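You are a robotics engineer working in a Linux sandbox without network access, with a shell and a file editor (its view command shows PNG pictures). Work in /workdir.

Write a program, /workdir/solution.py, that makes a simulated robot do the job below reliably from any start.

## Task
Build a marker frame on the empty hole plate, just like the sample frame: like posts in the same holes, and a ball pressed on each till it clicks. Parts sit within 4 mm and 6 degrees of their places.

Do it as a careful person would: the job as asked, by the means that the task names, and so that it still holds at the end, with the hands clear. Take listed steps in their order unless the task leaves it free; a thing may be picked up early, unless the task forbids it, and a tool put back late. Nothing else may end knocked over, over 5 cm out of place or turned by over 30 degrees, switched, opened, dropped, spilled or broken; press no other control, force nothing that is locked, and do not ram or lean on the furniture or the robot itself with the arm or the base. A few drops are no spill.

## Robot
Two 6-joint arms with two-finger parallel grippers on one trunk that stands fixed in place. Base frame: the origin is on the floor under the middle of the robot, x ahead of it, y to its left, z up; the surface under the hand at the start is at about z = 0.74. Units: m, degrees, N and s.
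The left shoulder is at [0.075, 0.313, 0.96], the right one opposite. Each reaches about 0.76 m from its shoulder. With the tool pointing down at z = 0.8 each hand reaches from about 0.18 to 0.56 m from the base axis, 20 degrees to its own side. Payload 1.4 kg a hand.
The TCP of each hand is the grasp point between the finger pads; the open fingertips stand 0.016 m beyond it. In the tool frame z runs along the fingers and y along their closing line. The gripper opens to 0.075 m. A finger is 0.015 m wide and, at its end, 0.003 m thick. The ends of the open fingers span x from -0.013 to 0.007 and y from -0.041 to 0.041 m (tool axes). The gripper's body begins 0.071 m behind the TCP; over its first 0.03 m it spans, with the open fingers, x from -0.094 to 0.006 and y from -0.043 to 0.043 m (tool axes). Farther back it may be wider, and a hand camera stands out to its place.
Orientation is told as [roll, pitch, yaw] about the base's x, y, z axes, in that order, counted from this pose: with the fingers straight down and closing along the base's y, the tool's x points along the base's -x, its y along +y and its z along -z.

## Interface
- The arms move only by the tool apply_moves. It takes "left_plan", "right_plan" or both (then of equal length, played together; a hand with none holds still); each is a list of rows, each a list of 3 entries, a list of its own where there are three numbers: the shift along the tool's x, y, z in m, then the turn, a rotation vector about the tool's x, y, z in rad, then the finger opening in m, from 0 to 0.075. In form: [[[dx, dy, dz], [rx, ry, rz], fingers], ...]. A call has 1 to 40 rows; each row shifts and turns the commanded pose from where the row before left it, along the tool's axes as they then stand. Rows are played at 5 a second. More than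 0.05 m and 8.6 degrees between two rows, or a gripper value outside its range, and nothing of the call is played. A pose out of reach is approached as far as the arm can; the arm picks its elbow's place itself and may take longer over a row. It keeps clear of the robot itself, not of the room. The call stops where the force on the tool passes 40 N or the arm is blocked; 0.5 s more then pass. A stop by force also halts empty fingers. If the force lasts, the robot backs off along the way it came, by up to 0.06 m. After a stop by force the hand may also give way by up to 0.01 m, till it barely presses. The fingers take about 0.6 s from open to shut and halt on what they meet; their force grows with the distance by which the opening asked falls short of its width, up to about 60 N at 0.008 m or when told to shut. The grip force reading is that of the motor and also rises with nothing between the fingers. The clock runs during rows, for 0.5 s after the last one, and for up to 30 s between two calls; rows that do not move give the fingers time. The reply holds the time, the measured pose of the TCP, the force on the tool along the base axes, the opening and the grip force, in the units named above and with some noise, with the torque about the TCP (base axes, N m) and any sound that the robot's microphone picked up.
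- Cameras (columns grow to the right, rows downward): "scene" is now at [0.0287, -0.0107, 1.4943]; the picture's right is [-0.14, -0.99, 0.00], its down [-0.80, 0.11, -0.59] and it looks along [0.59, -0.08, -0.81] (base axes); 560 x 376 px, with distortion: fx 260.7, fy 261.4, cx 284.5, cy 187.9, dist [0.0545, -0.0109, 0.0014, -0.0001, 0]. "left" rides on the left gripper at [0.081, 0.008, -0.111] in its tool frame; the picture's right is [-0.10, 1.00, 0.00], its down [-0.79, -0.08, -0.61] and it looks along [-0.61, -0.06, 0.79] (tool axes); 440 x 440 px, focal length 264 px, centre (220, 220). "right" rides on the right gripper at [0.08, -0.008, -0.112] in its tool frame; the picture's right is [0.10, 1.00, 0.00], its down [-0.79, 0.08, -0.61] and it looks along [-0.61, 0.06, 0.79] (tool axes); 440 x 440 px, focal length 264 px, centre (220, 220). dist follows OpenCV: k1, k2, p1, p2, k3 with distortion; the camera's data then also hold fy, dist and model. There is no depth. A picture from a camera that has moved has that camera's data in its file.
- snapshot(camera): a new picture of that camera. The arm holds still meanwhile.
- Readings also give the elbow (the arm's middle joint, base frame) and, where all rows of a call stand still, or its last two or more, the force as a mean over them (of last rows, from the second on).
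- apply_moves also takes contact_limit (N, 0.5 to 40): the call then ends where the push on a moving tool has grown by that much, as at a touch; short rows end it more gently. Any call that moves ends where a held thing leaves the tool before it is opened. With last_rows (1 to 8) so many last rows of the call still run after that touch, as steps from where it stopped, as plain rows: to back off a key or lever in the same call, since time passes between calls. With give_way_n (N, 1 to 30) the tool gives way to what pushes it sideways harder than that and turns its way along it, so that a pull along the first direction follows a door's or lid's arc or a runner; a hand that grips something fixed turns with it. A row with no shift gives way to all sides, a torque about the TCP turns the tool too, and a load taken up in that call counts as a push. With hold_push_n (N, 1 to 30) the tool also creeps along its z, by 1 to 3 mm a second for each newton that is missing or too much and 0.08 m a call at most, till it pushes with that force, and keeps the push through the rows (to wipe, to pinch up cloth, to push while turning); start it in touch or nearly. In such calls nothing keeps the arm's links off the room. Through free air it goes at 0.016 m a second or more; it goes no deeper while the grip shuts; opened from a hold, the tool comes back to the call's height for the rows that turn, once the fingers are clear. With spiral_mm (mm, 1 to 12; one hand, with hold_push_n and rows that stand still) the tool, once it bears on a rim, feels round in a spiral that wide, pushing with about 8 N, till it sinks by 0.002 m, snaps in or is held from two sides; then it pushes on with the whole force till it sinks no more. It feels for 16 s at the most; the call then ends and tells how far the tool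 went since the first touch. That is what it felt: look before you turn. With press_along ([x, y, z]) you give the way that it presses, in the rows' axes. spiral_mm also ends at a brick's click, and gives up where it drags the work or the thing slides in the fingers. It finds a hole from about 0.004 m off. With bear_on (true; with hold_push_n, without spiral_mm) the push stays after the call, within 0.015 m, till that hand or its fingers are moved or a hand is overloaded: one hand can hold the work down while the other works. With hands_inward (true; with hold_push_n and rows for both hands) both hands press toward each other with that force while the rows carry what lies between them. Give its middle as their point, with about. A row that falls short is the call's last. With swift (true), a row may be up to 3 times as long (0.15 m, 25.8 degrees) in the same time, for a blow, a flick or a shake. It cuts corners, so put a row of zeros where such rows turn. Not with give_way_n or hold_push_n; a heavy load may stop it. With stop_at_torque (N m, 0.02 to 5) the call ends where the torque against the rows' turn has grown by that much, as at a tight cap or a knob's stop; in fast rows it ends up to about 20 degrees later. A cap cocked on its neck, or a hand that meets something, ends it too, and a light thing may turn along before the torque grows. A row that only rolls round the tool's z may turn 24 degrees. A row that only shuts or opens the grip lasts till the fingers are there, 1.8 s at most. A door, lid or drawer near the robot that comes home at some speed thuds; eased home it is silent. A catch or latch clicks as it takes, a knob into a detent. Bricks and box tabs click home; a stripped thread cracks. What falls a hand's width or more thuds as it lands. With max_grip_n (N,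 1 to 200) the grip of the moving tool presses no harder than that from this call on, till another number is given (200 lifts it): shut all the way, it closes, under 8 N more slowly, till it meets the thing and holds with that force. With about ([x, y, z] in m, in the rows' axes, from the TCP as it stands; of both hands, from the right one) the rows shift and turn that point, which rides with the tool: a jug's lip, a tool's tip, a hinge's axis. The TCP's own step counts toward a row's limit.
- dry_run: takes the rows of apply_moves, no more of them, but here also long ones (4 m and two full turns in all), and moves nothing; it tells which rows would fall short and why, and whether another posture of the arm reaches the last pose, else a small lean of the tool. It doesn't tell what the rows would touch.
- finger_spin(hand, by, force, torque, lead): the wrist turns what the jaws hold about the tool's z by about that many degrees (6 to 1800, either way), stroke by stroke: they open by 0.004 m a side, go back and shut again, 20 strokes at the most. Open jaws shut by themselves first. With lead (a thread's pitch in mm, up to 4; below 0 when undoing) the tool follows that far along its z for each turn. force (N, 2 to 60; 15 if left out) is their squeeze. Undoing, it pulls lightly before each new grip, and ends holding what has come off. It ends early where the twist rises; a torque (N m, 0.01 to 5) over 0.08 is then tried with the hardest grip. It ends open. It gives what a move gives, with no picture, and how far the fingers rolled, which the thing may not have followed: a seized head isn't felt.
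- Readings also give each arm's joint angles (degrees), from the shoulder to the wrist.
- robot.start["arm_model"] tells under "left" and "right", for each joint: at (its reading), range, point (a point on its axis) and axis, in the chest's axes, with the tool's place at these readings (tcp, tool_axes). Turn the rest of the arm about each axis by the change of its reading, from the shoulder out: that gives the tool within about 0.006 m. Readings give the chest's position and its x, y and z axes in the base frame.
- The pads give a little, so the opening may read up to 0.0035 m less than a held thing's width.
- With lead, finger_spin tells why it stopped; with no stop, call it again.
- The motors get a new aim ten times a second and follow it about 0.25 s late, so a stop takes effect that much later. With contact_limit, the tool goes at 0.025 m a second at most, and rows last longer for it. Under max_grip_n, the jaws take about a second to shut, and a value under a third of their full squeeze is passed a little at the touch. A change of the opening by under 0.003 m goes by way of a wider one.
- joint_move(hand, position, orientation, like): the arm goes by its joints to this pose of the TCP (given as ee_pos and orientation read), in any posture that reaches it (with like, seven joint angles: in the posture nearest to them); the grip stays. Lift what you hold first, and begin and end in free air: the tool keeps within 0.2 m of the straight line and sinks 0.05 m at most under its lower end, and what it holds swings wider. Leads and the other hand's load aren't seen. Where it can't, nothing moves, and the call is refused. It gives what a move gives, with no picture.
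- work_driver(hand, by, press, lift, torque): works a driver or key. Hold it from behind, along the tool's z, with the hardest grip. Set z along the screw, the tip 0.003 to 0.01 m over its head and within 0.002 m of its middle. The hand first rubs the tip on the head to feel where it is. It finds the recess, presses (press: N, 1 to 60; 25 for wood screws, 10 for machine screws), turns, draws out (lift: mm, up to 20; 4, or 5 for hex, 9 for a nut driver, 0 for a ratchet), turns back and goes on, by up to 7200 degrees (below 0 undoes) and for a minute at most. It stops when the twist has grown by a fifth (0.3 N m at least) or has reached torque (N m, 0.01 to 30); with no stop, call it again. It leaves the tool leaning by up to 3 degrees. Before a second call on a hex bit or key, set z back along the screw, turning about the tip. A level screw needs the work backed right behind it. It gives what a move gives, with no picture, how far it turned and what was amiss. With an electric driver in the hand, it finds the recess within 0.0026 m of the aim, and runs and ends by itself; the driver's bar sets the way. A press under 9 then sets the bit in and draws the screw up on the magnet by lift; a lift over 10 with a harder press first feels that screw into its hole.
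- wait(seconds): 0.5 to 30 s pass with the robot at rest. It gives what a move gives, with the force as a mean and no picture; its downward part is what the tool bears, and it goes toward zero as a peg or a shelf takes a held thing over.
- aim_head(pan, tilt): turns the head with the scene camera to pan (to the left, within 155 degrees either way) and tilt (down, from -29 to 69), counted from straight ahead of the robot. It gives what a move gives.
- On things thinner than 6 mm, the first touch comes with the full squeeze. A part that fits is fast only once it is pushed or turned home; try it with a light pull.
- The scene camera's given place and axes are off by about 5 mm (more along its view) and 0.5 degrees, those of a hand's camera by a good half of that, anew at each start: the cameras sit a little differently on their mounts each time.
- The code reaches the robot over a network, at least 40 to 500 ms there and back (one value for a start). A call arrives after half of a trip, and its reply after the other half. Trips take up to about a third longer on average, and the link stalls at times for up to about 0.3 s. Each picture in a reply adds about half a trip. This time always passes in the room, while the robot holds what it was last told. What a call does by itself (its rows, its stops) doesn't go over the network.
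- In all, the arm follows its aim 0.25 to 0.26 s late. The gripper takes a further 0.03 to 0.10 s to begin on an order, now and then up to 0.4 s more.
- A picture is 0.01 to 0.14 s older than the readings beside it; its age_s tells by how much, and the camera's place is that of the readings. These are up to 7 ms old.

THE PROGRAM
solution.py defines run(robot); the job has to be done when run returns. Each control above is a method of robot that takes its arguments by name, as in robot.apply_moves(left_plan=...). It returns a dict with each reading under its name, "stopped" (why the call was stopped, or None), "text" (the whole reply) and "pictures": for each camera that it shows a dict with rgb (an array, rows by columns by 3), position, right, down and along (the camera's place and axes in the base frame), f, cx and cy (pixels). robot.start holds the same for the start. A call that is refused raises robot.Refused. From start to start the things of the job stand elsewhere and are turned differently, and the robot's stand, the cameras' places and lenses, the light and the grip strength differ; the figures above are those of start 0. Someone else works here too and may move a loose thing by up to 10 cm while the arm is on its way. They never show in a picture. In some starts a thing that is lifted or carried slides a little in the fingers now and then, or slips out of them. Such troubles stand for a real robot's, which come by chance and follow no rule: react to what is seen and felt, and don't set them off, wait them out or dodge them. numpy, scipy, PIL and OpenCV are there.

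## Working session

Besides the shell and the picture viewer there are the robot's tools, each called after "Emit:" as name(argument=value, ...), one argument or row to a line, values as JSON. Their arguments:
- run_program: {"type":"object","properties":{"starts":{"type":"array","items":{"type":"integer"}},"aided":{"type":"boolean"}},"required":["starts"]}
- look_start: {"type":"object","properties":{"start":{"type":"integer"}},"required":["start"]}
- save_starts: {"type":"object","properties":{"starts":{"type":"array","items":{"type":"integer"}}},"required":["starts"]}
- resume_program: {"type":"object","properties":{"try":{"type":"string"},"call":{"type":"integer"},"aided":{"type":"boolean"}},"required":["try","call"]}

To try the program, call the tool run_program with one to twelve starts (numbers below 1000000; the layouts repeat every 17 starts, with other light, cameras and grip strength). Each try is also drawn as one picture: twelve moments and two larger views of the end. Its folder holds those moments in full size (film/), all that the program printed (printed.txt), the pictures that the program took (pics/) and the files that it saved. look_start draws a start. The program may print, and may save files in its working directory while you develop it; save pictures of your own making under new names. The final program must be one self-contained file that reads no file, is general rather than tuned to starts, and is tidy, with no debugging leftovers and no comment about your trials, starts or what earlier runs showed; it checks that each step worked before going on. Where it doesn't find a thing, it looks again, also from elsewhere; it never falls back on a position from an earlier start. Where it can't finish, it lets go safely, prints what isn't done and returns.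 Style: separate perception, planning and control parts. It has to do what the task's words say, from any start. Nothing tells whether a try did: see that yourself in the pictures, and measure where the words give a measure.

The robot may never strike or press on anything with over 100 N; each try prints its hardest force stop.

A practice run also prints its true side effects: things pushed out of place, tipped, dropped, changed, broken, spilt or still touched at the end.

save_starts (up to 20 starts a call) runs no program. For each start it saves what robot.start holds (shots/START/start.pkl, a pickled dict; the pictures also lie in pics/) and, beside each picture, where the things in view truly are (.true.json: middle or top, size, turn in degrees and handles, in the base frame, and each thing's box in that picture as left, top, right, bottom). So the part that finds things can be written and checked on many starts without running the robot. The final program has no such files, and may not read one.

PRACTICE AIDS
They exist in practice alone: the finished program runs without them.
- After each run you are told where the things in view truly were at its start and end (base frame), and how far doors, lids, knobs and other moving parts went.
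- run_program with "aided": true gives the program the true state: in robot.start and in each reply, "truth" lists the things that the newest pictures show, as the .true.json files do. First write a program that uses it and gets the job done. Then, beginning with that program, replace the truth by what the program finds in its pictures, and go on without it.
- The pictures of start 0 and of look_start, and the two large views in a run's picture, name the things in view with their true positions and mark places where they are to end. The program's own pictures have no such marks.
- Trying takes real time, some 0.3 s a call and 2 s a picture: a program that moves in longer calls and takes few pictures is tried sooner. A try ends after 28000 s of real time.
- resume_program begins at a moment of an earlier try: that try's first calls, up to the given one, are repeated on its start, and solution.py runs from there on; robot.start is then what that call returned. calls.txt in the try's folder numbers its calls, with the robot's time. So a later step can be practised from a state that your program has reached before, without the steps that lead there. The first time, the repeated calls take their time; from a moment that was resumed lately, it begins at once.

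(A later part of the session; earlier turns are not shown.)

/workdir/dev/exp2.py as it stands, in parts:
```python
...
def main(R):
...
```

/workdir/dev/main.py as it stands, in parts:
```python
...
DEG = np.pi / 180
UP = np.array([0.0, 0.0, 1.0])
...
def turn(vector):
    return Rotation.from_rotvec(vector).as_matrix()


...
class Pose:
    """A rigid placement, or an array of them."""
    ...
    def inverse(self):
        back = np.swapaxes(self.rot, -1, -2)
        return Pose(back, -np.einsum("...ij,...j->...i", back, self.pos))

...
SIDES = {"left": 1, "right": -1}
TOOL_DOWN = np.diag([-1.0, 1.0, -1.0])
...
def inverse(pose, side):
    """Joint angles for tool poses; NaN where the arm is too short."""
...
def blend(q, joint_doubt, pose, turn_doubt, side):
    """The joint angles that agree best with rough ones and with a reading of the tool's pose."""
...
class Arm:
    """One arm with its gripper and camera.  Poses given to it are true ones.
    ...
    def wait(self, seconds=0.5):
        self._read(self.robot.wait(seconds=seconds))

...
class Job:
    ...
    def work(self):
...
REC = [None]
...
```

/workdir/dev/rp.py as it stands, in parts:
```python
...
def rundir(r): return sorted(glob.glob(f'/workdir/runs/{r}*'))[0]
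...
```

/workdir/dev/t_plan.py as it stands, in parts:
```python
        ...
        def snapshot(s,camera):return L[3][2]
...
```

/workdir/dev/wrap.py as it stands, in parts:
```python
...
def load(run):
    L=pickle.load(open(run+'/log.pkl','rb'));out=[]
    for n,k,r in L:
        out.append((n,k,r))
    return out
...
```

```bash
cd /workdir; head -150 runs/013_start0/printed.txt | tail -130; echo; grep -n "MOVE\|gap\|truth\|dipped" runs/013_start0/printed.txt | tail -40
```

```text
[46]l steer [1.37 2.01 1.76] 
[47]l steer [ 1.72 -1.02 -0.7 ] 
[48]l steer [ 1.69  0.1  -0.84] 
[49]l steer [1.57 0.12 0.07] 
[50]l at 0.97 medium post@[478.4 255.2 760. ] 
[50]l steer [ 1.67  0.01 -0.94] 
[51]l gripped [17.65 -1.15 35.06] [16.    0.   34.25]  F=[ 1.  0. -1.] w=11.4 
[54]l plate 5 [0.74 1.59 0.55] [ 0.05 -0.09  0.2 ] 
[54]l held 1.00 [ 0.57 -0.05 -0.33] 
[56]l plate 5 [-0.11  0.82 -0.22] [0.11 0.06 0.26] 
[56]l held 1.00 [ 0.01  0.03 -0.01] 
[56]l steer [ 2.38 -4.12  0.13] 
[57]l steer [0.2  0.97 1.37] 
[58]l steer [-0.13  0.7   1.66] 
[59]l steer [-0.15  0.74  1.98] 
[60]l steer [-0.56  0.51  2.23] 
[62]l plate 5 [-1.13 -0.35 -1.37] [0.11 0.18 0.09] 
[62]l held 1.00 [ 0.09  0.01 -0.05] 
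[62]l steer [ 6.26 -4.62  0.21] 
[63]l steer [4.08 2.85 0.86] 
[64]l steer [3.73 0.21 0.1 ] 
[65]l plate 5 [-1.17 -1.79 -0.8 ] [-0.11  0.1  -0.12] 
[65]l held 1.00 [ 0. -0. -0.] 
[65]l steer [ 4.37 -0.74 -1.86] 
[66]l steer [ 3.8  -0.02 -0.07] 
[67]l plate 5 [-0.62 -0.36 -0.97] [0.08 0.03 0.03] 
[67]l held 1.00 [ 0.03  0.02 -0.02] 
[67]l steer [ 4.16 -0.63  1.07] 
[68]l steer [ 2.36 -0.87 -0.1 ] 
[69]l steer [ 1.35 -0.96 -0.2 ] 
[70]l steer [ 3.18 -2.71  0.18] 
[71]l steer [ 3.22 -1.86  0.19] 
[73]l plate 5 [-1.67 -0.86 -0.98] [-0.04  0.25 -0.1 ] 
[73]l held 1.00 [ 0.02  0.01 -0.01] 
[73]l steer [ 2.61 -0.17 -1.3 ] 
[74]l steer [ 2.02 -0.22 -0.15] 
      truth [('hole p', [0.501, 0.048, 0.75], 0), ('medium', [0.595, 0.045, 0.797], 1)] thought [0.6005, 0.0488, 0.7977]
[75]l dipped [-1.06  1.66 14.55]  F=[-1. -0.  2.] w=11.4 
[76]l sunk [ 2.1  -0.11  2.79]  F=[ 1. -1. -0.] w=11.4 
[77]l pushed 4 [ 1.1   0.39 -1.52]  F=[ 2. -2.  7.] w=11.4 
[79]l plate 5 [-0.16 -0.82  0.45] [ 0.01 -0.07 -0.03] 
[79]l held 1.00 [-0.4  -0.03  0.23] 
[79]l gap [ 0.62 -0.19 -1.08]  F=[1. 1. 2.] w=11.4 
      truth [('hole p', [0.501, 0.048, 0.75], 0), ('medium', [0.596, 0.045, 0.779], 1)] thought [0.6019, 0.0486, 0.7814]
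[83] MOVE 1 short post@[350.7 242.2 755. ] short post at D1 30.00 1.55 True 
[85] study 1.04 1.00 short post@[351.9 243.  755. ] 
[87]l at 0.94 short post@[354.  241.8 755. ] 
[87]l steer [ 2.24 -5.93  0.79] 
[88]l steer [1.47 2.11 2.08] 
[89]l steer [ 1.61 -0.39 -0.91] 
[90]l steer [ 1.85 -0.34 -0.46] 
[91]l at 0.94 short post@[354.6 240.2 755. ] 
[91]l steer [ 3.23 -2.77 -2.12] 
[92]l steer [2.27 1.14 0.11] 
[93]l steer [2.27 0.67 0.01] 
[94]l at 0.94 short post@[354.4 240.2 755. ] 
[94]l steer [ 3.05 -0.09  0.07] 
[95]l steer [ 0.19  1.   -0.14] 
[96]l steer [-0.01  0.25  0.16] 
[97]l at 0.94 short post@[354.3 240.3 755. ] 
[97]l steer [ 0.45 -0.2   0.17] 
[98]l gripped [ 9.47  0.14 22.19] [ 9.    0.   22.12]  F=[0. 1. 0.] w=11.3 
[101]l plate 6 [0.86 0.66 0.21] [-0.1  -0.04 -0.03] 
[101]l held 1.00 [ 0.08 -0.13 -0.05] 
[103]l plate 5 [0.54 1.43 0.06] [-0.04  0.03  0.06] 
[103]l held 1.00 [ 0.07  0.02 -0.04] 
[103]l steer [11.25 -1.88  1.66] 
[104]l steer [11.27 -0.92  1.25] 
[105]l steer [11.3  -0.92  1.14] 
[106]l steer [11.4  -0.87  0.82] 
[107]l steer [11.26  0.12  0.23] 
[109]l plate 5 [-0.04 -0.08  0.42] [-0.12  0.02 -0.06] 
[109]l held 1.00 [ 0.1  -0.   -0.06] 
[109]l steer [ 3.09 -0.71 -1.67] 
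[110]l steer [ 2.41 -0.44  1.13] 
[111]l steer [ 2.76  0.86 -0.89] 
[112]l steer [ 2.9  -2.35  0.28] 
[113]l steer [ 2.91 -0.19 -0.27] 
[114]l plate 5 [0.17 0.32 0.43] [ 0.05 -0.1   0.01] 
[114]l held 1.00 [ 0.07  0.02 -0.04] 
[114]l steer [ 2.97 -0.44  0.02] 
      truth [('hole p', [0.501, 0.048, 0.75], 0), ('short ', [0.537, -0.035, 0.789], 1)] thought [0.544, -0.0321, 0.791]
[115]l dipped [ 0.63  0.57 16.99]  F=[ 0.  0. -0.] w=11.3 
[116]l sunk [ 2.33 -1.31 11.39]  F=[-2.  1.  3.] w=11.3 
[117]l pushed 4 [ 0.11 -0.93  9.16]  F=[-1. -0.  4.] w=11.3 
[119]l plate 5 [ 0.34 -0.56  0.41] [-0.   -0.19 -0.04] 
[119]l held 1.00 [ 0.12  0.04 -0.08] 
[119]l gap [ 1.25 -0.94 11.34]  F=[2. 0. 0.] w=11.3 
      truth [('hole p', [0.501, 0.048, 0.75], 0), ('short ', [0.537, -0.036, 0.783], 1)] thought [0.5447, -0.0335, 0.7848]
[121]l plate 5 [ 0.63  0.68 -0.06] [ 0.09 -0.12  0.06] 
[121]l held 1.00 [ 0.22  0.04 -0.13] 
[123]l plate 5 [ 0.12  0.17 -0.04] [ 0.06 -0.11 -0.01] 
[123]l held 1.00 [-0.03 -0.01  0.02] 
[123]l steer [ 4.97 -4.23 -0.06] 
[124]l steer [1.91 0.32 0.76] 
[125]l steer [-0.39 -1.6   0.68] 
[126]l steer [-0.76 -1.89  0.89] 
[127]l steer [-1.17 -2.42  0.38] 
[129]l plate 5 [-0.76 -1.09 -0.51] [-0.07  0.11 -0.19] 
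[129]l held 1.00 [ 0.03 -0.01 -0.02] 
[129]l steer [-0.79 -2.69 -1.33] 
[130]l steer [ 5.43 -2.47 -0.81] 
[131]l steer [ 5.41 -1.43 -0.01] 
[132]l steer [ 5.13  0.42 -0.34] 
[133]l steer [ 5.1   0.52 -0.02] 
[135]l plate 5 [-0.99 -0.64 -0.41] [ 0.13  0.01 -0.12] 
[135]l held 1.00 [-0.14 -0.03  0.08] 
[135]l steer [ 4.6  -0.77  0.14] 
[136]l steer [3.82 0.82 0.16] 
[137]l steer [ 3.75 -1.84  0.35] 
[138]l steer [ 3.52 -1.71  0.32] 
[139]l steer [ 2.02 -0.52  0.65] 
[141]l plate 5 [-1.31 -1.36 -0.95] [-0.04  0.16 -0.26] 
[141]l held 1.00 [-0.15 -0.02  0.09] 
[141]l steer [ 2.66 -0.95 -1.65] 
[142]l steer [2.27 0.7  0.19] 
[143]l steer [ 2.2  -0.62  0.34] 
[144]l steer [ 2.29 -0.48  0.46] 
[145]l steer [ 2.05 -0.55  0.19] 
[147]l plate 5 [-0.95 -1.25 -0.89] [-0.05  0.1  -0.23] 
[147]l held 1.00 [-0.19 -0.03  0.11] 
[147]l steer [ 2.54 -0.93  0.53] 
[148]l steer [2.11 1.29 0.26] 
[149]l steer [2.09 1.26 0.37] 
[150]l steer [2.12 0.67 0.16] 
[151]l steer [2.04 0.56 0.09] 
      truth [('hole p', [0.501, 0.048, 0.75], 0), ('short ', [0.536, -0.036, 0.789], 1)] thought [0.5423, -0.0341, 0.7892]
[153]l dipped [ 0.03 -0.86 16.57]  F=[-1.  2.  0.] w=11.3 
[154]l sunk [ 1.78 -2.1  12.28]  F=[-2.  2.  6.] w=11.3 
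[155]l pushed 4 [ 0.3  -0.2   7.39]  F=[ 3. -2.  1.] w=11.3 

103:[115]l dipped [ 0.63  0.57 16.99]  F=[ 0.  0. -0.] w=11.3 
108:[119]l gap [ 1.25 -0.94 11.34]  F=[2. 0. 0.] w=11.3 
109:      truth [('hole p', [0.501, 0.048, 0.75], 0), ('short ', [0.537, -0.036, 0.783], 1)] thought [0.5447, -0.0335, 0.7848]
147:      truth [('hole p', [0.501, 0.048, 0.75], 0), ('short ', [0.536, -0.036, 0.789], 1)] thought [0.5423, -0.0341, 0.7892]
148:[153]l dipped [ 0.03 -0.86 16.57]  F=[-1.  2.  0.] w=11.3 
153:[157]l gap [ 1.22 -0.77  8.35]  F=[ 1. -1.  0.] w=11.3 
154:      truth [('hole p', [0.501, 0.048, 0.75], 0), ('short ', [0.537, -0.035, 0.78], 2)] thought [0.5433, -0.0337, 0.7817]
189:      truth [('hole p', [0.501, 0.048, 0.75], 0), ('short ', [0.537, -0.036, 0.793], 2)] thought [0.5422, -0.0358, 0.7944]
190:[186]l dipped [-0.5   0.07 14.4 ]  F=[-0.  0.  2.] w=11.3 
195:[190]l gap [ 1.65 -0.95 -1.53]  F=[1. 1. 3.] w=11.3 
196:      truth [('hole p', [0.501, 0.048, 0.75], 0), ('short ', [0.537, -0.036, 0.77], 2)] thought [0.5425, -0.0362, 0.7718]
197:[194] MOVE 1 short post@[474.1 353.4 755. ] short post at A1 10.00 0.33 True 
225:      truth [('hole p', [0.501, 0.048, 0.75], 0), ('short ', [0.417, 0.052, 0.788], 0)] thought [0.4212, 0.0527, 0.7909]
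226:[220]l dipped [-0.65 -0.26 12.82]  F=[1. 1. 0.] w=11.7 
231:[224]l gap [-0.17 -0.12 -0.8 ]  F=[ 2. -1.  3.] w=11.7 
232:      truth [('hole p', [0.501, 0.048, 0.75], 0), ('short ', [0.417, 0.052, 0.77], 1)] thought [0.4207, 0.0529, 0.7725]
233:[228] MOVE 1 long post@[534.5 218.  760. ] long post at A3 10.00 0.27 True 
290:      truth [('hole p', [0.501, 0.048, 0.75], 0), ('long p', [0.475, 0.134, 0.806], 1)] thought [0.4794, 0.1345, 0.8078]
291:[281]l dipped [ 0.52 -1.   11.65]  F=[ 1. -0.  0.] w=11.4 
296:[285]l gap [ 0.25 -0.23 -0.87]  F=[0. 1. 4.] w=11.4 
297:      truth [('hole p', [0.501, 0.048, 0.75], 0), ('long p', [0.475, 0.134, 0.788], 1)] thought [0.48, 0.1335, 0.7907]
298:[289] MOVE 1 long post@[530.5 258.5 760. ] long post at C3 20.00 0.80 True 
352:      truth [('hole p', [0.501, 0.048, 0.75], 0), ('long p', [0.55, 0.079, 0.803], 5)] thought [0.5543, 0.0783, 0.8053]
353:[340]l dipped [-3.07  0.5  14.48]  F=[ 2. -1.  4.] w=11.4 
358:[344]l gap [-2.32  2.36 14.63]  F=[ 2. -1.  4.] w=11.3 
359:      truth [('hole p', [0.501, 0.048, 0.75], 0), ('long p', [0.55, 0.078, 0.803], 5)] thought [0.5556, 0.08, 0.8061]
397:      truth [('hole p', [0.501, 0.048, 0.75], 0), ('long p', [0.544, 0.081, 0.803], 4)] thought [0.5493, 0.0815, 0.805]
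398:[378]l dipped [-9.22  4.35 14.04]  F=[ 1. -0.  4.] w=11.3 
403:[382]l gap [ 0.72 -0.3   1.77]  F=[ 3. -0.  4.] w=11.3 
404:      truth [('hole p', [0.501, 0.048, 0.75], 0), ('long p', [0.554, 0.075, 0.79], 4)] thought [0.5584, 0.076, 0.7934]
405:[386] MOVE 1 medium post@[527.  301.5 760. ] medium post at B2 10.00 0.02 True 
469:      truth [('hole p', [0.501, 0.048, 0.75], 0), ('medium', [0.482, 0.066, 0.795], 5)] thought [0.4873, 0.0657, 0.7962]
470:[449]l dipped [-0.36  0.12 14.03]  F=[ 2. -0.  0.] w=11.4 
475:[453]l gap [ 1.09 -0.87  4.02]  F=[2. 0. 0.] w=11.4 
476:      truth [('hole p', [0.501, 0.048, 0.75], 0), ('medium', [0.484, 0.065, 0.784], 6)] thought [0.4891, 0.065, 0.7864]
514:      truth [('hole p', [0.501, 0.048, 0.75], 0), ('medium', [0.486, 0.064, 0.801], 4)] thought [0.4909, 0.0639, 0.8018]
515:[486]l dipped [-0.85 -0.2  14.29]  F=[ 2. -0.  1.] w=11.4 
520:[490]l gap [ 1.19 -0.68 -1.21]  F=[1. 1. 2.] w=11.4 
521:      truth [('hole p', [0.501, 0.048, 0.75], 0), ('medium', [0.485, 0.064, 0.779], 3)] thought [0.4903, 0.0632, 0.7811]
522:[494] MOVE 1 ball@[ 434.  -172.5  760. ] ball at D3 35.00 2.48 True 
```

```bash
cd /workdir; head -90 runs/013_start8/printed.txt
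```

```text
[8]l shift [-5.22 -1.99 -2.45] 
[10]l shift [-5.23 -1.98 -2.44] 
[12]l plate 11 [-12.35  10.86  -7.16] [ 1.7   2.69 -3.07] 
[14]l plate 12 [-1.1  -7.58  2.62] [-1.13 -0.35  0.09] 
[16]l plate 10 [-0.35 -0.18  0.81] [-0.25  0.12 -0.11] 
[18]l plate 11 [-2.43 -3.65 -0.23] [-0.12  0.09 -0.38] 
[20]l plate 11 [ 3.07  2.2  -0.34] [-0.39  0.14  0.43] 
[22]l plate 12 [ 0.63 -0.55 -0.62] [-0.2   0.26  0.21] 
[25]r shift [-2.93  1.23 -1.62] 
[27]r shift [-2.96  1.27 -1.46] 
[29]r plate 11 [-11.37  -9.4   -0.44] [-0.77  0.76 -1.99] 
[31]r plate 12 [-1.81  2.73  1.54] [0.07 0.18 0.04] 
[33]r plate 9 [-1.67  0.15 -0.83] [0.1  0.22 0.12] 
[35]r plate 12 [1.17 2.12 0.75] [ 0.31 -0.03 -0.01] 
[37]r plate 12 [ 0.24 -0.56 -0.79] [ 0.14  0.16 -0.09] 
[39]r plate 12 [0.81 0.63 0.55] [ 0.17 -0.2  -0.01] 
[41] MOVE -1 long post@[504. 139. 760.] long post at C3 40.00 2.43 True 
[43] study 1.08 0.74 long post@[501.1 135.5 760. ] 
[45]r at 0.67 long post@[500.6 136.3 760. ] 
[45]r steer [-0.44 -4.76 -0.71] 
[46]r steer [-1.16  3.32 -0.78] 
[47]r steer [-1.11 -1.5  -0.61] 
[48]r steer [-1.16 -0.31 -0.92] 
[49]r steer [-1.32 -0.28  0.2 ] 
[50]r at 0.69 long post@[500.3 136.8 760. ] 
[50]r steer [-0.02 -1.06  0.28] 
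[51]r steer [-1.06  1.29 -0.3 ] 
[52]r steer [-0.98 -0.49 -1.  ] 
[53]r steer [-1.3  -0.28  0.1 ] 
[54]r at 0.67 long post@[500.8 137.4 760. ] 
[54]r steer [ 0.05 -1.81  0.92] 
[55]r steer [-2.22 -1.04 -0.41] 
[56]r steer [-3.61 -2.61 -0.44] 
[57]r steer [-3.41 -2.8  -1.34] 
[58]r steer [-3.35 -2.73 -1.2 ] 
[60]r at 0.64 long post@[499.2 134.3 760. ] 
[60]r steer [-5.34  1.72  0.85] 
[61]r steer [-0.38  1.65  0.22] 
[62]r steer [-0.51 -0.1   0.58] 
[63]r gripped [31.3  -1.09 44.78] [31.57  0.   45.24]  F=[ 0.  1. -0.] w=11.5 
[66]r plate 7 [-0.72  0.99 -0.87] [0.05 0.09 0.11] 
[66]r held 0.84 [ 0.3  -0.04 -0.25] 
[68]r plate 7 [-0.09  1.5   0.75] [-0.14 -0.21  0.11] 
[68]r held 0.92 [ 0.38 -0.01 -0.32] 
[68]r steer [ 3.04 -5.05  0.4 ] 
[69]r steer [ 2.39 -1.56 -0.23] 
[70]r steer [ 2.28 -0.12 -0.04] 
[71]r plate 7 [-0.34  0.87  0.26] [-0.16 -0.12  0.08] 
[71]r held 0.88 [ 0.21 -0.07 -0.18] 
[71]r steer [ 3.14 -0.35  0.46] 
      truth [('hole p', [0.546, -0.042, 0.75], 0), ('long p', [0.603, -0.07, 0.804], 1)] thought [0.6071, -0.068, 0.8092]
[72]r dipped [-0.3   0.57 15.63]  F=[1. 0. 2.] w=11.6 
[73]r sunk [ 9.03  5.06 15.02]  F=[-1. -0.  3.] w=11.6 
[74]r pushed 4 [ 7.58  4.84 13.44]  F=[ 0. -1.  8.] w=11.6 
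[76]r plate 7 [-0.77  1.4   0.35] [-0.1  -0.08  0.18] 
[76]r held 0.88 [-0.02 -0.13  0.02] 
[76]r gap [ 9.73  4.85 16.39]  F=[1. 1. 3.] w=11.6 
      truth [('hole p', [0.546, -0.042, 0.75], 0), ('long p', [0.61, -0.067, 0.803], 2)] thought [0.6146, -0.064, 0.8078]
[78]r plate 6 [-0.76  1.46 -1.16] [-0.16 -0.05  0.18] 
[78]r held 0.83 [-0.29 -0.03  0.24] 
[80]r plate 7 [-0.53  2.44  0.72] [ 0.14 -0.1   0.36] 
[80]r held 0.96 [ 0.62 -0.   -0.52] 
[80]r steer [ 6.43 -7.82 -1.88] 
[81]r steer [ 6.09  0.54 -0.05] 
[82]r steer [ 5.2  -0.89 -1.27] 
[83]r steer [ 5.02  0.07 -0.19] 
[84]r plate 7 [ 0.33 -0.98  0.36] [-0.13 -0.08 -0.08] 
[84]r held 0.76 [ 0.3   0.11 -0.26] 
[84]r steer [5.55 0.69 3.63] 
[85]r steer [ 4.01 -0.57 -2.31] 
[86]r steer [ 2.03 -0.45  1.86] 
[87]r steer [ 2.18 -0.39 -0.54] 
[88]r steer [ 2.07 -0.57 -0.13] 
[90]r plate 7 [-0.25  0.19  0.46] [-0.14 -0.1   0.02] 
[90]r held 0.92 [ 0.58  0.01 -0.48] 
[90]r steer [ 2.11 -1.53 -0.94] 
[91]r steer [ 1.02 -0.96 -0.36] 
[92]r steer [ 2.27 -1.06  0.08] 
[93]r steer [ 2.32 -1.17 -0.31] 
[94]r steer [ 2.   -1.24 -0.14] 
[96]r plate 7 [-0.75  0.45 -1.1 ] [-0.19  0.07  0.07] 
[96]r held 0.80 [ 0.53  0.14 -0.44] 
[96]r steer [ 4.42 -0.63 -0.24] 
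[97]r steer [ 3.6  -0.45 -0.7 ] 
[98]r steer [ 3.56 -0.28 -0.19] 
[99]r plate 7 [-0.16 -0.07 -1.05] [-0.12  0.05  0.03] 
[99]r held 0.88 [ 0.4   0.08 -0.34] 
[99]r steer [ 4.36 -0.7   0.53] 
[100]r steer [ 4.03 -0.02 -0.89] 
[101]r steer [ 4.07 -0.08  0.09] 
```

```bash
cd /workdir; cat > dev/r6.py <<'EOF'
import sys;sys.path.insert(0,'/workdir/dev')
from rp import *
main.note=lambda *a:None;main.note_truth=lambda *a:None
R=main.REC[0]=wrap.Rec(None,rundir(sys.argv[1]));lo,hi=int(sys.argv[2]),int(sys.argv[3])
op=Arm.play
def play(s,aims,opening=None,**k):
    q=s.q.copy();t=op(s,aims,opening,**k);A=(np.array(aims)-q)/DEG
    if lo<=R.n<=hi:print(R.n,len(A),'push',A[-2],'last',A[-1],'dq',(s.q-q)/DEG,'F',np.round(s.force))
    if R.n==lo or R.n==hi:print('q',s.q/DEG,'lag',s.lag.ravel()/DEG)
    if R.n>hi:raise wrap.End()
    return t
Arm.play=play
ol=Arm.look
def look(s):
    q=s.q.copy();v=ol(s)
    if lo<=R.n<=hi:print(R.n,'look dq',(s.q-q)/DEG,s.picture.get('age_s'))
    return v
Arm.look=look
try: Job(R).work()
except wrap.End as e: pass
EOF
time python dev/r6.py 013_start0 405 472
```

```text
405 3 push [ 0.  0.  0. -0.  0.  0.] last [ 0.    0.    0.   -0.21  0.    0.  ] dq [ 0.05  0.01  0.19 -0.01 -0.    0.02] F [ 1. -0.  0.]
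q [-0.57 46.44 80.98 37.93 87.88  0.65] lag [0.71 1.82 3.03 0.74 1.25 0.75 0.63 2.45 0.09 1.97 1.13 0.72]
406 3 push [ 0.    0.    0.   -0.79  0.    0.  ] last [ 0.   0.   0.  -0.4  0.   0. ] dq [-0.02  0.01  0.24  0.04 -0.   -0.01] F [ 2.  0. -1.]
407 4 push [-0.13 -2.21  0.    0.01  0.12 -0.07] last [-0.13 -0.32  0.    0.01  0.12 -0.07] dq [-0.07 -0.29  0.5  -0.04 -0.01 -0.03] F [2. 1. 0.]
408 look dq [-0.03 -0.02  0.04  0.05  0.05 -0.01] 0.089
409 4 push [-0.13 -2.23  0.    0.01  0.12 -0.07] last [-0.13 -0.28  0.    0.01  0.12 -0.07] dq [ 0.01 -0.07  0.33 -0.06 -0.04 -0.01] F [2. 0. 0.]
410 4 push [-0.13 -2.51  0.    0.01  0.12 -0.07] last [-0.13 -0.39  0.    0.01  0.12 -0.07] dq [-0.   -0.57  0.53  0.02  0.   -0.  ] F [ 1. -0.  0.]
411 3 push [ 0.    0.    0.   -3.82 -2.02  0.  ] last [ 0.    0.    0.   -1.34 -0.27  0.  ] dq [ 0.03 -0.03  0.53 -1.54 -0.3   0.02] F [ 1.  1. -0.]
412 4 push [-0.13 -2.41  0.    0.05  0.12 -0.07] last [-0.13 -0.36  0.    0.05  0.12 -0.07] dq [-0.04 -0.83  0.52 -0.01  0.01 -0.03] F [ 1. -0.  1.]
413 3 push [ 0.    0.    0.   -3.47  0.    0.  ] last [ 0.   0.   0.  -1.3  0.   0. ] dq [ 0.   -0.06  0.62 -1.49  0.    0.  ] F [ 2. -1.  0.]
414 2 push [0. 0. 0. 0. 0. 0.] last [0. 0. 0. 0. 0. 0.] dq [ 0.07 -0.02  0.2  -0.09  0.01  0.04] F [ 1. -1.  2.]
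415 7 push [-0.17 -3.73 -4.91  5.94  0.1  -0.11] last [-0.14 -1.92 -1.88  3.92  0.12 -0.08] dq [-0.06 -1.89 -1.4   4.19 -0.01 -0.03] F [ 1. -0.  0.]
416 26 push [ 29.43   7.19 -12.55   5.95  -0.02  -0.5 ] last [ 29.24   4.67 -12.64   6.74  -0.1   -0.7 ] dq [ 29.28   5.14 -12.51   7.04  -0.37  -0.16] F [ 1. -1. -0.]
417 look dq [ 0.05  0.01 -0.02 -0.04  0.06  0.03] 0.087
418 5 push [-1.16  2.51  2.3  -4.19  1.77 -1.05] last [-0.32  0.11  2.22 -3.3   0.52 -0.23] dq [-0.31  0.37  2.46 -3.17  0.57 -0.16] F [ 1. -0. -1.]
419 look dq [ 0.06 -0.05  0.03 -0.02  0.09  0.01] 0.1
420 3 push [ 0.    0.    0.   -1.47 -3.87  0.  ] last [ 0.    0.    0.   -0.7  -0.91  0.  ] dq [ 0.01  0.03  0.32 -0.32 -1.13 -0.03] F [ 2. -1. -1.]
421 4 push [ 0.13 -2.21  0.    0.05  0.12  0.07] last [ 0.13 -0.4   0.    0.05  0.12  0.07] dq [ 0.07 -0.1   0.32  0.    0.05 -0.02] F [ 2. -1. -0.]
422 4 push [ 0.13 -2.5   0.    0.05  0.12  0.07] last [ 0.13 -0.47  0.    0.05  0.12  0.07] dq [-0.   -0.21  0.34  0.05 -0.   -0.  ] F [ 2. -0. -0.]
423 4 push [ 0.13 -2.67  0.    0.05  0.12  0.07] last [ 0.13 -0.44  0.    0.05  0.12  0.07] dq [ 0.01 -0.64  0.78  0.02 -0.05  0.01] F [ 2. -1.  1.]
424 3 push [ 0.   0.   0.  -3.5  2.9  0. ] last [ 0.    0.    0.   -1.3   0.63  0.  ] dq [-0.07 -0.    0.79 -1.5   0.7   0.02] F [ 2. -1.  0.]
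425 look dq [ 0.07 -0.01  0.   -0.    0.1   0.03] 0.083
426 4 push [ 0.13 -2.58  0.    0.05 -0.12  0.07] last [ 0.13 -0.43  0.    0.05 -0.12  0.07] dq [ 0.01 -0.45  0.17  0.04 -0.1  -0.04] F [ 1. -0. -1.]
427 3 push [ 0.    0.    0.   -3.26  0.    0.  ] last [ 0.   0.   0.  -1.3  0.   0. ] dq [ 0.02  0.03  0.41 -1.22 -0.    0.01] F [ 2.  0. -1.]
428 4 push [ 0.13 -2.49  0.    0.05 -0.12  0.07] last [ 0.13 -0.31  0.    0.05 -0.12  0.07] dq [ 0.01 -0.61  0.49  0.01 -0.    0.01] F [1. 0. 1.]
429 3 push [ 0.    0.    0.   -2.96  0.    0.  ] last [ 0.    0.    0.   -1.16  0.    0.  ] dq [-0.03 -0.01  0.4  -1.09  0.   -0.01] F [ 1. -1.  1.]
430 3 push [ 0.    0.    0.   -0.94  0.    0.  ] last [ 0.    0.    0.   -0.45  0.    0.  ] dq [ 0.01 -0.04  0.5  -0.21 -0.    0.01] F [ 1. -0. -0.]
431 look dq [ 0.01 -0.03  0.04 -0.01  0.05  0.02] 0.095
432 4 push [ 0.13 -2.4   0.    0.05 -0.12  0.07] last [ 0.13 -0.36  0.    0.05 -0.12  0.07] dq [ 0.01 -0.35  0.3   0.04 -0.06 -0.01] F [ 0. -1.  0.]
433 3 push [ 0.    0.    0.   -2.85  0.    0.  ] last [ 0.    0.    0.   -1.01  0.    0.  ] dq [-0.01  0.01  0.19 -0.97  0.   -0.  ] F [ 1. -1.  0.]
434 4 push [ 0.13 -2.38  0.    0.05 -0.12  0.07] last [ 0.13 -0.29  0.    0.05 -0.12  0.07] dq [ 0.02 -0.18  0.77 -0.02  0.01  0.01] F [ 3. -0.  2.]
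435 4 push [ 0.13 -2.7   0.    0.05 -0.12  0.07] last [ 0.13 -0.5   0.    0.05 -0.12  0.07] dq [ 0.02 -1.13  0.45  0.03 -0.    0.01] F [2. 0. 1.]
436 3 push [ 0.    0.    0.   -3.74  0.    0.  ] last [ 0.   0.   0.  -1.3  0.   0. ] dq [-0.02 -0.   -0.03 -1.04  0.01 -0.01] F [ 1. -2. -0.]
437 look dq [ 0.03 -0.08  0.11 -0.05  0.08  0.04] 0.111
438 3 push [ 0.    0.    0.   -1.19  0.    0.  ] last [ 0.    0.    0.   -0.35  0.    0.  ] dq [-0.08  0.02  0.3  -0.11 -0.14 -0.06] F [ 2. -1.  0.]
439 3 push [ 0.    0.    0.   -1.99  0.    0.  ] last [ 0.    0.    0.   -0.54  0.    0.  ] dq [ 0.04  0.08  0.06 -0.36  0.01  0.02] F [ 1. -0.  0.]
440 3 push [ 0.   0.   0.  -1.3  0.   0. ] last [ 0.    0.    0.   -0.23  0.    0.  ] dq [ 0.03 -0.05  0.83 -0.19 -0.    0.02] F [ 2. -1. -0.]
441 3 push [ 0.    0.    0.   -3.18  0.    0.  ] last [ 0.    0.    0.   -0.85  0.    0.  ] dq [-0.01  0.01  0.41 -1.14  0.01  0.04] F [ 2. -2.  1.]
442 4 push [ 0.13 -2.29  0.    0.05 -0.12  0.07] last [ 0.13 -0.42  0.    0.05 -0.12  0.07] dq [ 0.01 -0.5   0.89 -0.07 -0.06  0.01] F [ 1.  0. -0.]
443 look dq [ 0.07 -0.06  0.08  0.03  0.13  0.02] 0.104
444 4 push [ 0.13 -2.22  0.    0.05 -0.12  0.07] last [ 0.13 -0.35  0.    0.05 -0.12  0.07] dq [ 0.02 -0.49  0.7   0.02 -0.07  0.01] F [ 1. -0.  0.]
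445 3 push [ 0.    0.    0.   -4.24  1.52  0.  ] last [ 0.    0.    0.   -1.3   0.18  0.  ] dq [-0.04 -0.    0.14 -1.72  0.04 -0.02] F [ 1. -1.  1.]
446 4 push [ 0.13 -2.12  0.    0.05 -0.12  0.07] last [ 0.13 -0.3   0.    0.05 -0.12  0.07] dq [ 0.04 -0.03  0.48 -0.02 -0.09  0.01] F [ 4. -0.  0.]
447 4 push [ 0.13 -2.52  0.    0.05 -0.12  0.07] last [ 0.13 -0.5   0.    0.05 -0.12  0.07] dq [ 0.03 -0.65  0.5   0.01 -0.01 -0.03] F [ 1. -1.  0.]
448 3 push [ 0.    0.    0.   -3.5   2.05  0.  ] last [ 0.    0.    0.   -1.13  0.31  0.  ] dq [-0.03 -0.03  0.73 -1.77  0.37  0.03] F [ 1. -0. -0.]
449 4 push [ 0.13  2.8   0.    0.05 -0.12  0.07] last [ 0.13  0.4   0.    0.05 -0.12  0.07] dq [ 0.03  0.22  0.06 -0.15 -0.07 -0.03] F [ 2. -0.  0.]
450 7 push [ 0.18  3.75  1.03 -3.28 -0.09  0.12] last [ 0.15  1.35  0.96 -2.33 -0.11  0.08] dq [ 0.03  0.99  0.48 -1.8  -0.05  0.01] F [ 2. -2.  1.]
451 4 push [ 0.    3.68  0.89  3.34  0.96 -0.18] last [ 0.    3.68  0.89  3.34  0.96 -0.18] dq [ 0.    0.21  0.17 -0.06  0.2  -0.  ] F [2. 0. 5.]
452 2 push [0. 0. 0. 0. 0. 0.] last [0. 0. 0. 0. 0. 0.] dq [-0.07 -0.21 -0.02 -0.13 -0.1   0.02] F [2. 0. 0.]
453 look dq [ 0.02 -0.07  0.05  0.01  0.08 -0.02] 0.096
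454 7 push [-0.02 -4.12 -5.03  6.14 -0.19 -0.07] last [ 0.09 -2.14 -2.    4.12 -0.13  0.03] dq [ 0.04 -2.16 -1.26  4.34 -0.17  0.  ] F [ 1.  0. -0.]
455 look dq [ 0.02 -0.05  0.08  0.04  0.11  0.04] 0.084
456 5 push [ -0.56   8.71 -13.77  11.04  -1.75  -0.7 ] last [  0.02   6.3  -10.74   9.03  -0.38  -0.05] dq [-0.01  6.32 -9.78  8.68 -0.58 -0.07] F [ 2. -1.  0.]
457 look dq [ 0.03 -0.02  0.01 -0.    0.09  0.02] 0.093
458 4 push [ 0.13 -2.5   0.   -0.05  0.12  0.07] last [ 0.13 -0.53  0.   -0.05  0.12  0.07] dq [ 0.01 -0.79  0.77  0.   -0.08 -0.  ] F [1. 0. 0.]
459 3 push [ 0.    0.    0.   -4.04  3.93  0.  ] last [ 0.    0.    0.   -1.4   0.97  0.  ] dq [ 0.01  0.03  0.43 -1.71  1.4   0.  ] F [ 2. -0. -0.]
460 4 push [ 0.13 -2.21  0.    0.05 -0.12  0.07] last [ 0.13 -0.36  0.    0.05 -0.12  0.07] dq [ 0.05 -0.08  0.27  0.05 -0.01  0.03] F [ 2. -1.  0.]
461 4 push [ 0.13 -2.48  0.    0.05 -0.12  0.07] last [ 0.13 -0.42  0.    0.05 -0.12  0.07] dq [ 0.05 -0.41  0.12 -0.02  0.01 -0.03] F [ 1. -0.  0.]
462 3 push [ 0.    0.    0.   -2.36 -2.21  0.  ] last [ 0.    0.    0.   -0.91 -0.43  0.  ] dq [-0.   -0.03  0.2  -0.72 -0.3  -0.  ] F [ 2.  0. -1.]
463 look dq [ 0.03 -0.05  0.06 -0.02  0.1   0.03] 0.109
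464 3 push [ 0.    0.    0.   -1.22 -1.81  0.  ] last [ 0.    0.    0.   -0.45 -0.24  0.  ] dq [-0.01  0.05  0.33 -0.08 -0.1  -0.02] F [ 1. -1. -0.]
465 4 push [ 0.13 -2.39  0.    0.05  0.12  0.07] last [ 0.13 -0.28  0.    0.05  0.12  0.07] dq [ 0.02 -0.06 -0.01  0.04  0.05  0.01] F [ 1. -0. -1.]
466 3 push [ 0.    0.    0.   -2.23 -1.8   0.  ] last [ 0.    0.    0.   -0.71 -0.18  0.  ] dq [ 0.    0.    0.03 -0.49 -0.15  0.  ] F [ 1. -1.  0.]
467 4 push [ 0.13 -2.53  0.    0.05  0.12  0.07] last [ 0.13 -0.24  0.    0.05  0.12  0.07] dq [ 0.01 -0.3   0.08  0.1   0.1   0.01] F [ 2. -0.  0.]
468 3 push [ 0.   0.   0.  -1.6  0.   0. ] last [ 0.    0.    0.   -0.41  0.    0.  ] dq [-0.02 -0.03  0.2  -0.08 -0.05 -0.01] F [ 2. -0. -0.]
469 look dq [ 0.02 -0.05  0.05 -0.03  0.07 -0.01] 0.095
470 3 push [ 0.    0.    0.   -2.24  0.    0.  ] last [ 0.    0.    0.   -0.54  0.    0.  ] dq [-0.01  0.03  0.13 -0.47 -0.07  0.01] F [ 1. -0.  0.]
471 3 push [ 0.    0.    0.   -1.28  0.    0.  ] last [ 0.    0.    0.   -0.19  0.    0.  ] dq [ 0.01  0.01  0.36 -0.12  0.05  0.  ] F [ 1.  0. -0.]
472 4 push [ 0.13 -2.61  0.    0.05  0.12  0.07] last [ 0.13 -0.32  0.    0.05  0.12  0.07] dq [ 0.02 -0.2   0.07 -0.04 -0.    0.01] F [ 2.  0. -1.]
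q [28.94 46.   77.38 38.59 88.31  0.41] lag [0.71 2.22 3.32 0.9  1.23 0.79 0.63 2.35 0.07 2.08 1.15 0.72]
real	0m32.180s
user	0m31.950s
sys	0m0.491s
```

```bash
cd /workdir; cat > dev/r7.py <<'EOF'
"""commanded joint aims straight from the log"""
import sys;sys.path.insert(0,'/workdir/dev')
from rp import *
def commands(run,name):
    side=SIDES[name];L=wrap.load(rundir(run));r=L[0][2];aim=None;out=[]
    def Q(r):
        rot=Rotation.from_euler('xyz',r[name+'_orientation'],degrees=True).as_matrix()
        return blend(np.delete(r[name+'_joint angles'],2)*DEG,0.04*DEG,Pose(rot@TOOL_DOWN,np.array(r[name+'_ee_pos'])),0.04*DEG,side)
    q=Q(r)
    for i,(n,k,r) in enumerate(L):
        if not isinstance(r,dict) or name+'_ee_pos' not in r:continue
        if n=='joint_move' and k['hand']==name:
            aim=Pose(Rotation.from_euler('xyz',k['orientation'],degrees=True).as_matrix()@TOOL_DOWN,np.array(k['position']))
            out.append((i,r['t'],inverse(aim,side)[None],q,Q(r),r))
        if n=='apply_moves' and name+'_plan' in k:
            A=[]
            for s,t,o in k[name+'_plan']:
                aim=Pose(aim.rot@turn(t),aim.pos+aim.rot@np.array(s));A.append(inverse(aim,side))
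            out.append((i,r['t'],np.array(A),q,Q(r),r))
        q=Q(r)
    return out
if __name__=='__main__':
  for i,t,A,q0,q,r in commands(sys.argv[1],sys.argv[2]):
    if len(A)>=int(sys.argv[3]):
        way=np.sign(A[-2]-A[-1])*(np.abs(A[-2]-A[-1])>0.05*DEG)*(np.abs(q-q0)>1*DEG)
        e=(A[-2]-q)/DEG
        print(i,int(t),len(A),np.round(q/DEG).astype(int),' '.join(f"{'+' if w>0 else '-'}{x:5.2f}" if w else '      ' for w,x in zip(way,e)))
EOF
python dev/r7.py 013_start0 left 7
```

```text
2 3 11 [-28   3 106  71  90  -8] + 0.60 --1.39 + 0.85 --1.26        + 0.95
7 14 9 [-16   9 114  57  90 -16] + 0.53 + 1.35 + 0.85 --1.39        --0.93
9 16 8 [-13   7 116  57  90 -33] + 0.61 --1.70 + 0.97               --0.82
11 21 23 [29 41 63 61 89  0] + 0.57 + 1.50 --0.79 + 0.33        + 0.61
13 26 19 [ 13  33  72  63  62 -64] --0.56 --2.01 + 0.49 + 0.38 --1.21 --0.82
15 29 14 [ 31  10 103  38  78 -20] + 0.66 --1.87 + 0.95 --1.48 + 1.27 + 1.01
17 33 16 [ 37  24  93  36 105  29] + 0.58 + 1.25 --1.05 --0.44 + 0.90 + 0.72
19 37 15 [ 31  54  47  68 101  51] --0.51 + 1.56 --0.99 + 1.25 --0.88 + 1.07
21 40 10 [ 46  33  71  63 117  63] + 0.67 --2.38 + 0.93 --1.32 + 1.17 + 1.02
23 46 27 [-28   3 106  70  89  -7] --0.61 --1.52 + 0.87 + 1.25 --1.14 --0.89
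42 92 19 [  7  20 113  16  92   7] + 0.66 + 1.44 + 0.82 --1.68 + 0.60 + 0.83
44 94 8 [  7  27 118   5  92   7]        + 1.37 + 0.87 --1.73              
52 102 7 [  7  24 117   8  92   7]        --1.95        + 1.54              
53 109 30 [25 63 47 40 91  6] + 0.06 + 0.51 +-0.14 --1.27 +-0.23       
76 132 7 [26 63 52 33 91  6]        + 1.48        --1.69              
81 137 7 [25 61 48 39 91  6]        --2.18 --2.03 + 1.94              
82 144 32 [-29   1 107  70  89  -8] --0.58 --0.98 + 0.46 + 1.53 --0.68 --0.90
84 153 19 [ 12  -3 145   6  89   3] + 0.48 --0.72 + 0.36 --1.09        + 0.56
86 156 8 [ 12  10 150 -11  89   2]        + 1.23 + 0.22 --1.13              
99 168 7 [ 12   4 149  -5  89   2]        --1.49 --1.34 + 1.56              
100 174 27 [35 57 57 33 90  6]        + 1.92 + 0.54 --1.51              
102 176 7 [35 58 59 29 90  6]               +-0.30 --0.76              
116 191 8 [35 59 60 28 91  6]                      --2.28              
154 231 8 [35 59 62 26 91  6]                      --2.44              
158 236 7 [35 57 61 28 91  6]        --2.62 --1.81 + 1.64              
187 265 7 [36 60 62 25 92  6]        + 2.32        --0.71              
192 271 7 [36 57 59 31 92  6]        --2.46 --1.67 + 1.76              
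193 278 34 [-29   1 107  70  90  -8] --0.78 --1.02 +-0.08 + 1.75 --0.64 --0.94
195 286 18 [-8 37 89 43 89  3] + 0.63 + 2.26 --2.46 --0.69        + 0.61
197 288 8 [-8 42 94 34 89  3]        + 2.29 +-0.54 --0.73              
206 298 7 [-8 38 94 35 88  3]        --1.80        + 2.22              
207 303 23 [35 41 85 42 88  6] +-0.16 + 1.76 + 0.20 --1.06        +-0.14
221 317 7 [34 45 86 37 88  5]        + 1.65        --1.39              
226 322 7 [34 41 84 44 88  5]        --1.73 --2.35 + 2.12              
227 328 27 [-29   1 107  71  90  -8] --0.84 --0.91 + 0.10 + 1.62 +-0.31 --0.65
229 338 23 [ 11  50  57  64  82 -37] + 0.47 + 2.69 --3.10 - 0.06 --1.33 --1.14
231 340 8 [ 11  51  68  52  82 -37]        + 2.50 +-0.87 --0.32              
255 367 7 [ 11  45  74  48  81 -38]        --1.99 --2.40 + 1.84              
256 370 16 [21 39 82 45 88  2] +-0.06 + 2.21 +-0.43 --0.81        + 0.51
287 401 7 [21 38 81 45 87  2]        --2.00 --1.97 + 1.81              
288 407 25 [-29   1 107  71  89  -9] --0.68 --0.83 + 0.08 + 1.62 + 0.19 --0.58
290 415 21 [ 5 37 81 41 90  6] + 0.59 + 2.37 --2.61 --0.69        + 0.65
292 418 8 [ 5 41 88 32 90  6]        + 1.86 +-0.58 --1.23              
306 433 7 [ 5 36 90 31 90  6]        --1.71 --2.87 + 2.11              
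307 437 16 [24 56 53 49 89  5] +-0.04 + 2.37 +-1.04 --0.71              
341 475 7 [24 48 71 32 90  5]                                          
379 519 8 [24 51 69 33 90  5]        + 3.08 --3.01                     
384 525 7 [24 49 64 39 90  5]        --1.81 --2.73 + 2.23              
385 531 29 [-30   1 107  71  90  -8] --0.60 --1.13 + 0.20 + 1.79        --0.57
387 539 21 [-1 47 68 55 88  1] + 0.77 + 2.55 --3.61 --0.63 --0.20 + 0.72
389 541 8 [ 0 50 75 45 88  1]        + 2.32 +-0.94 --0.58              
415 570 7 [-1 43 83 39 88  1]        --1.84 --3.51 + 1.75              
416 576 26 [29 48 71 46 87  0] + 0.16 + 2.05 +-0.04 --1.09              
450 614 7 [29 44 85 29 88  0]                      --1.48              
454 619 7 [29 42 84 33 88  0]        --1.95 --3.76 + 1.80              
487 654 7 [29 47 80 34 89  0]        + 2.44        --1.02              
492 660 7 [29 44 77 41 89  0]        --2.12 --3.59 + 1.82              
493 666 29 [-29   0 108  71  90  -8] --0.71 --0.43 +-0.22 + 1.60 +-0.74 --0.74
495 679 37 [52 58 57 28 89  4] + 0.45 + 2.47 --3.25 --0.79        + 0.32
497 681 8 [52 63 61 19 89  3]        + 2.12 + 0.22 --1.14              
```

```bash
cd /workdir; cat > dev/r8.py <<'EOF'
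import sys;sys.path.insert(0,'/workdir/dev')
from rp import *
name='left';side=1;L=wrap.load(rundir('013_start0'))
def sim(f):
    out={}
    for i,(n,k,r) in enumerate(L):
        if n=='joint_move' and k['hand']==name:
            aim=Pose(Rotation.from_euler('xyz',k['orientation'],degrees=True).as_matrix()@TOOL_DOWN,np.array(k['position']))
        if n=='apply_moves' and name+'_plan' in k:
            for s,t,o in k[name+'_plan']: aim=f(aim,np.array(s),np.array(t))
            out[i]=inverse(aim,side)
    return out
base=sim(lambda a,s,t:Pose(a.rot@turn(t),a.pos+a.rot@s))
idx=[23,82,193,227,288,385,493]
def show(tag,f):
    o=sim(f);print(tag);print(np.array([(base[i]-o[i])/DEG for i in idx]).T)
for ds,dt in((4,9),(9,3),(9,4),(3,9),(4,3)):
    show((ds,dt),lambda a,s,t:Pose(a.rot@turn(np.round(t,dt)),a.pos+a.rot@np.round(s,ds)))
EOF
python dev/r8.py; head -12 runs/013_start0/calls.txt | cut -c1-200;  python - <<'EOF'
import pickle
L=pickle.load(open('/workdir/runs/013_start0/log.pkl','rb'))
import collections,re
c=collections.Counter()
for i,(n,k,r) in enumerate(L[1:],1):
    if n=='apply_moves':
        t=r['text'].split('\n')[0]
        c[re.sub(r'[-\d.]+','#',t)[:200]]+=1
print(c)
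print(L[53][2]['text'])
EOF
```

```text
(4, 9)
[[-0.03 -0.05 -0.02  0.04  0.15  0.34  0.16]
 [ 0.07  0.26  0.52  0.53  0.43  0.42  0.58]
 [-0.1  -0.29 -0.54 -0.61 -0.42 -0.49 -0.49]
 [ 0.03  0.02  0.03  0.07 -0.01  0.07 -0.09]
 [-0.   -0.   -0.    0.    0.    0.    0.  ]
 [-0.03 -0.05 -0.02  0.04  0.15  0.34  0.16]]
(9, 3)
[[ 0.23  0.35  0.92  1.04  0.81  0.81  1.17]
 [-0.04  0.06  0.57  0.6   1.01  0.72 -0.4 ]
 [-0.17 -0.51 -2.03 -2.19 -2.33 -2.2  -1.42]
 [ 0.06  0.17  1.29  1.57  1.65  1.81  1.65]
 [ 0.34  0.52  1.03  1.17  0.94  0.96  1.32]
 [ 0.28  0.37  0.95  1.2   1.14  1.33  1.97]]
(9, 4)
[[-0.   -0.02  0.01  0.03 -0.    0.03  0.03]
 [ 0.    0.03  0.   -0.02  0.02  0.02 -0.01]
 [-0.01 -0.01 -0.02 -0.02 -0.02 -0.08 -0.02]
 [-0.02 -0.03 -0.02 -0.02 -0.03 -0.01 -0.1 ]
 [-0.01 -0.02 -0.    0.01 -0.01  0.02  0.01]
 [-0.03 -0.05 -0.03 -0.03 -0.06 -0.05 -0.09]]
(3, 9)
[[-1.66 -0.86 -1.27 -1.53 -1.44 -0.81  2.35]
 [-0.94 -2.7  -3.47 -3.57 -3.75 -3.01 -3.4 ]
 [ 1.38  3.69  3.45  4.49  3.79  2.43  3.53]
 [-0.4  -0.97  0.04 -0.9  -0.02  0.6  -0.17]
 [-0.02 -0.01 -0.02 -0.02 -0.01 -0.01  0.02]
 [-1.66 -0.86 -1.27 -1.53 -1.44 -0.81  2.35]]
(4, 3)
[[ 0.2   0.3   0.91  1.09  0.97  1.16  1.34]
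 [ 0.03  0.33  1.09  1.13  1.44  1.13  0.17]
 [-0.27 -0.79 -2.57 -2.78 -2.74 -2.68 -1.92]
 [ 0.09  0.19  1.31  1.63  1.64  1.87  1.56]
 [ 0.34  0.51  1.03  1.17  0.94  0.97  1.32]
 [ 0.25  0.32  0.94  1.25  1.3   1.67  2.14]]
1 0.8 s joint_move
2 3.6 s apply_moves
3 4.3 s joint_move
4 6.7 s apply_moves
5 7.8 s aim_head
6 7.8 s snapshot
7 14.0 s apply_moves
8 14.0 s snapshot
9 16.4 s apply_moves
10 16.5 s snapshot
11 21.7 s apply_moves
12 21.7 s snapshot
Counter({'t: #': 378})
t: 109.0
left_ee_pos: [0.5908, 0.0465, 0.8245]
left_orientation: [-2.6, -30.0, -18.0]
left_force: [-1.7, 1.5, -1.0]
left_ft_torque: [-0.05, -0.04, 0.05]
left_opening: 0.0114
left_grip_force: 60.0
left_joint angles: [25.4, 62.8, 0.0, 46.9, 40.3, 91.0, 6.4]
left_elbow: [0.2908, 0.1909, 1.0797]
right_ee_pos: [0.2653, -0.4137, 0.9633]
right_orientation: [-0.2, 3.3, -22.3]
right_force: [-0.4, -0.3, 0.6]
right_ft_torque: [-0.02, 0.01, 0.02]
right_opening: 0.0751
right_grip_force: 0.1
right_joint angles: [-27.6, 4.5, 0.0, 104.4, 74.3, 90.5, -5.3]
right_elbow: [0.0941, -0.3197, 1.2238]
left joints allow a turn about the tool's z of: [120.0, -110.0]
chest position: [-0.0001, 0.0001, 0.9598]
chest axes: [[1.0, 0.0, 0.0], [0.0, 1.0, 0.0], [0.0, 0.0, 1.0]]
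head pan, tilt: [0.0, 55.0]
```

```bash
cd /workdir; cp solution.py dev/stub_main.py; cat > solution.py <<'EOF'
import sys; sys.path.insert(0,'/workdir/dev')
from main import *
def run(robot):
    n='right'
    r=robot.wait(seconds=0.5)
    R=Rotation.from_euler('xyz',r[n+'_orientation'],degrees=True).as_matrix()@TOOL_DOWN
    print(r['t'],r[n+'_ee_pos'],r[n+'_orientation'])
    r=robot.apply_moves(right_plan=[[[0,0,0],[0,0,0],0.0]]*3,hold_push_n=8,spiral_mm=7,press_along=(-UP@R).tolist())
    print('\n'.join(l for l in r['text'].split('\n') if not l.startswith(('left','chest','head'))))
    print([k for k in r if not k.startswith(('left','chest','head','right'))])
    r=robot.snapshot(camera=n)
    print([t for t in r['truth'] if t['name'] in('long post','hole plate')])
EOF
```

```text
(no output)
```

Emit:
resume_program(
  try="013_start8",
  call=71,
  aided=true,
)

```text
start 8: the program ran to its end; ended at 161 s after 3 calls; force stops 0; side effects: mk post4 is still touched; picture: runs/014_start8/film.png
truly, at the start (base frame, m): hole plate middle [0.546, -0.042, 0.75], turned -91.0 degrees; short post middle [0.44, 0.317, 0.765], turned -148.0 degrees; short post middle [0.402, 0.329, 0.765], turned 112.0 degrees; medium post middle [0.474, 0.198, 0.779], turned -122.0 degrees; medium post middle [0.539, 0.207, 0.779], turned -122.0 degrees; long post middle [0.494, 0.135, 0.788], turned -122.0 degrees; long post middle [0.517, 0.171, 0.788], turned -122.0 degrees; marker ball middle [0.419, -0.054, 0.756], turned -118.0 degrees; marker ball middle [0.435, -0.255, 0.756], turned -164.0 degrees; marker ball middle [0.626, -0.274, 0.756], turned 155.0 degrees; marker ball middle [0.564, -0.375, 0.756], turned -124.0 degrees; marker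 ball middle [0.447, -0.19, 0.756], turned -54.0 degrees; marker ball middle [0.521, -0.249, 0.768], turned -68.0 degrees; ball holder middle [0.535, -0.263, 0.748], turned -92.0 degrees; post holder middle [0.495, 0.184, 0.75], turned -122.0 degrees
truly, at the end (base frame, m): hole plate middle [0.546, -0.042, 0.75], turned -91.0 degrees; short post middle [0.44, 0.317, 0.765], turned -148.0 degrees; short post middle [0.402, 0.329, 0.765], turned 112.0 degrees; medium post middle [0.474, 0.198, 0.779], turned -123.0 degrees; medium post middle [0.539, 0.207, 0.779], turned -123.0 degrees; long post middle [0.624, -0.063, 0.788], turned -151.0 degrees; long post middle [0.516, 0.171, 0.788], turned -123.0 degrees; marker ball middle [0.419, -0.054, 0.756], turned -118.0 degrees; marker ball middle [0.435, -0.255, 0.756], turned -164.0 degrees; marker ball middle [0.447, -0.19, 0.756], turned -54.0 degrees; marker ball middle [0.521, -0.249, 0.768], turned -68.0 degrees; sample frame middle [0.78, -0.048, 0.797], turned -77.0 degrees; ball holder middle [0.535, -0.263, 0.748], turned -92.0 degrees; post holder middle [0.495, 0.185, 0.75], turned -123.0 degrees
153.3 [0.5974, -0.0728, 0.8323] [1.2, -39.8, 17.9]
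t: 160.1
right_ee_pos: [0.616, -0.0665, 0.8151]
right_orientation: [1.6, -46.5, 17.2]
right_force: [-0.9, 0.1, 3.0]
right_mean force: [-0.17, -0.25, 3.16]
right_ft_torque: [-0.03, 0.1, -0.01]
right_opening: 0.0115
right_grip_force: 56.7
right_joint angles: [23.2, 52.9, 0.0, 75.9, 4.8, 92.8, 4.2]
right_elbow: [0.2716, -0.2069, 1.12]
right joints allow a turn about the tool's z of: [110.0, -120.0]
the right tool went since the first touch: [0.0068, 0.0011, -0.0151]
stopped in row 3 (right hand): it sank and bears again, or is held from two sides; the commanded pose is now the measured one
['stopped', 'text', 't', 'the right tool went since the first touch', 'stopped in row 3 (right hand)', 'truth', 'pictures']
[{'name': 'hole plate', 'centre': [0.546, -0.042, 0.75], 'size': [0.204, 0.154, 0.02], 'yaw': -91.0, 'tilt': 0, 'foot_top_z': [0.74, 0.76]}, {'name': 'long post', 'centre': [0.624, -0.063, 0.788], 'size': [0.013, 0.013, 0.086], 'yaw': -151.0, 'tilt': 7, 'foot_top_z': [0.745, 0.832]}, {'name': 'long post', 'centre': [0.516, 0.171, 0.788], 'size': [0.013, 0.013, 0.086], 'yaw': -123.0, 'tilt': 0, 'foot_top_z': [0.745, 0.831]}]
```

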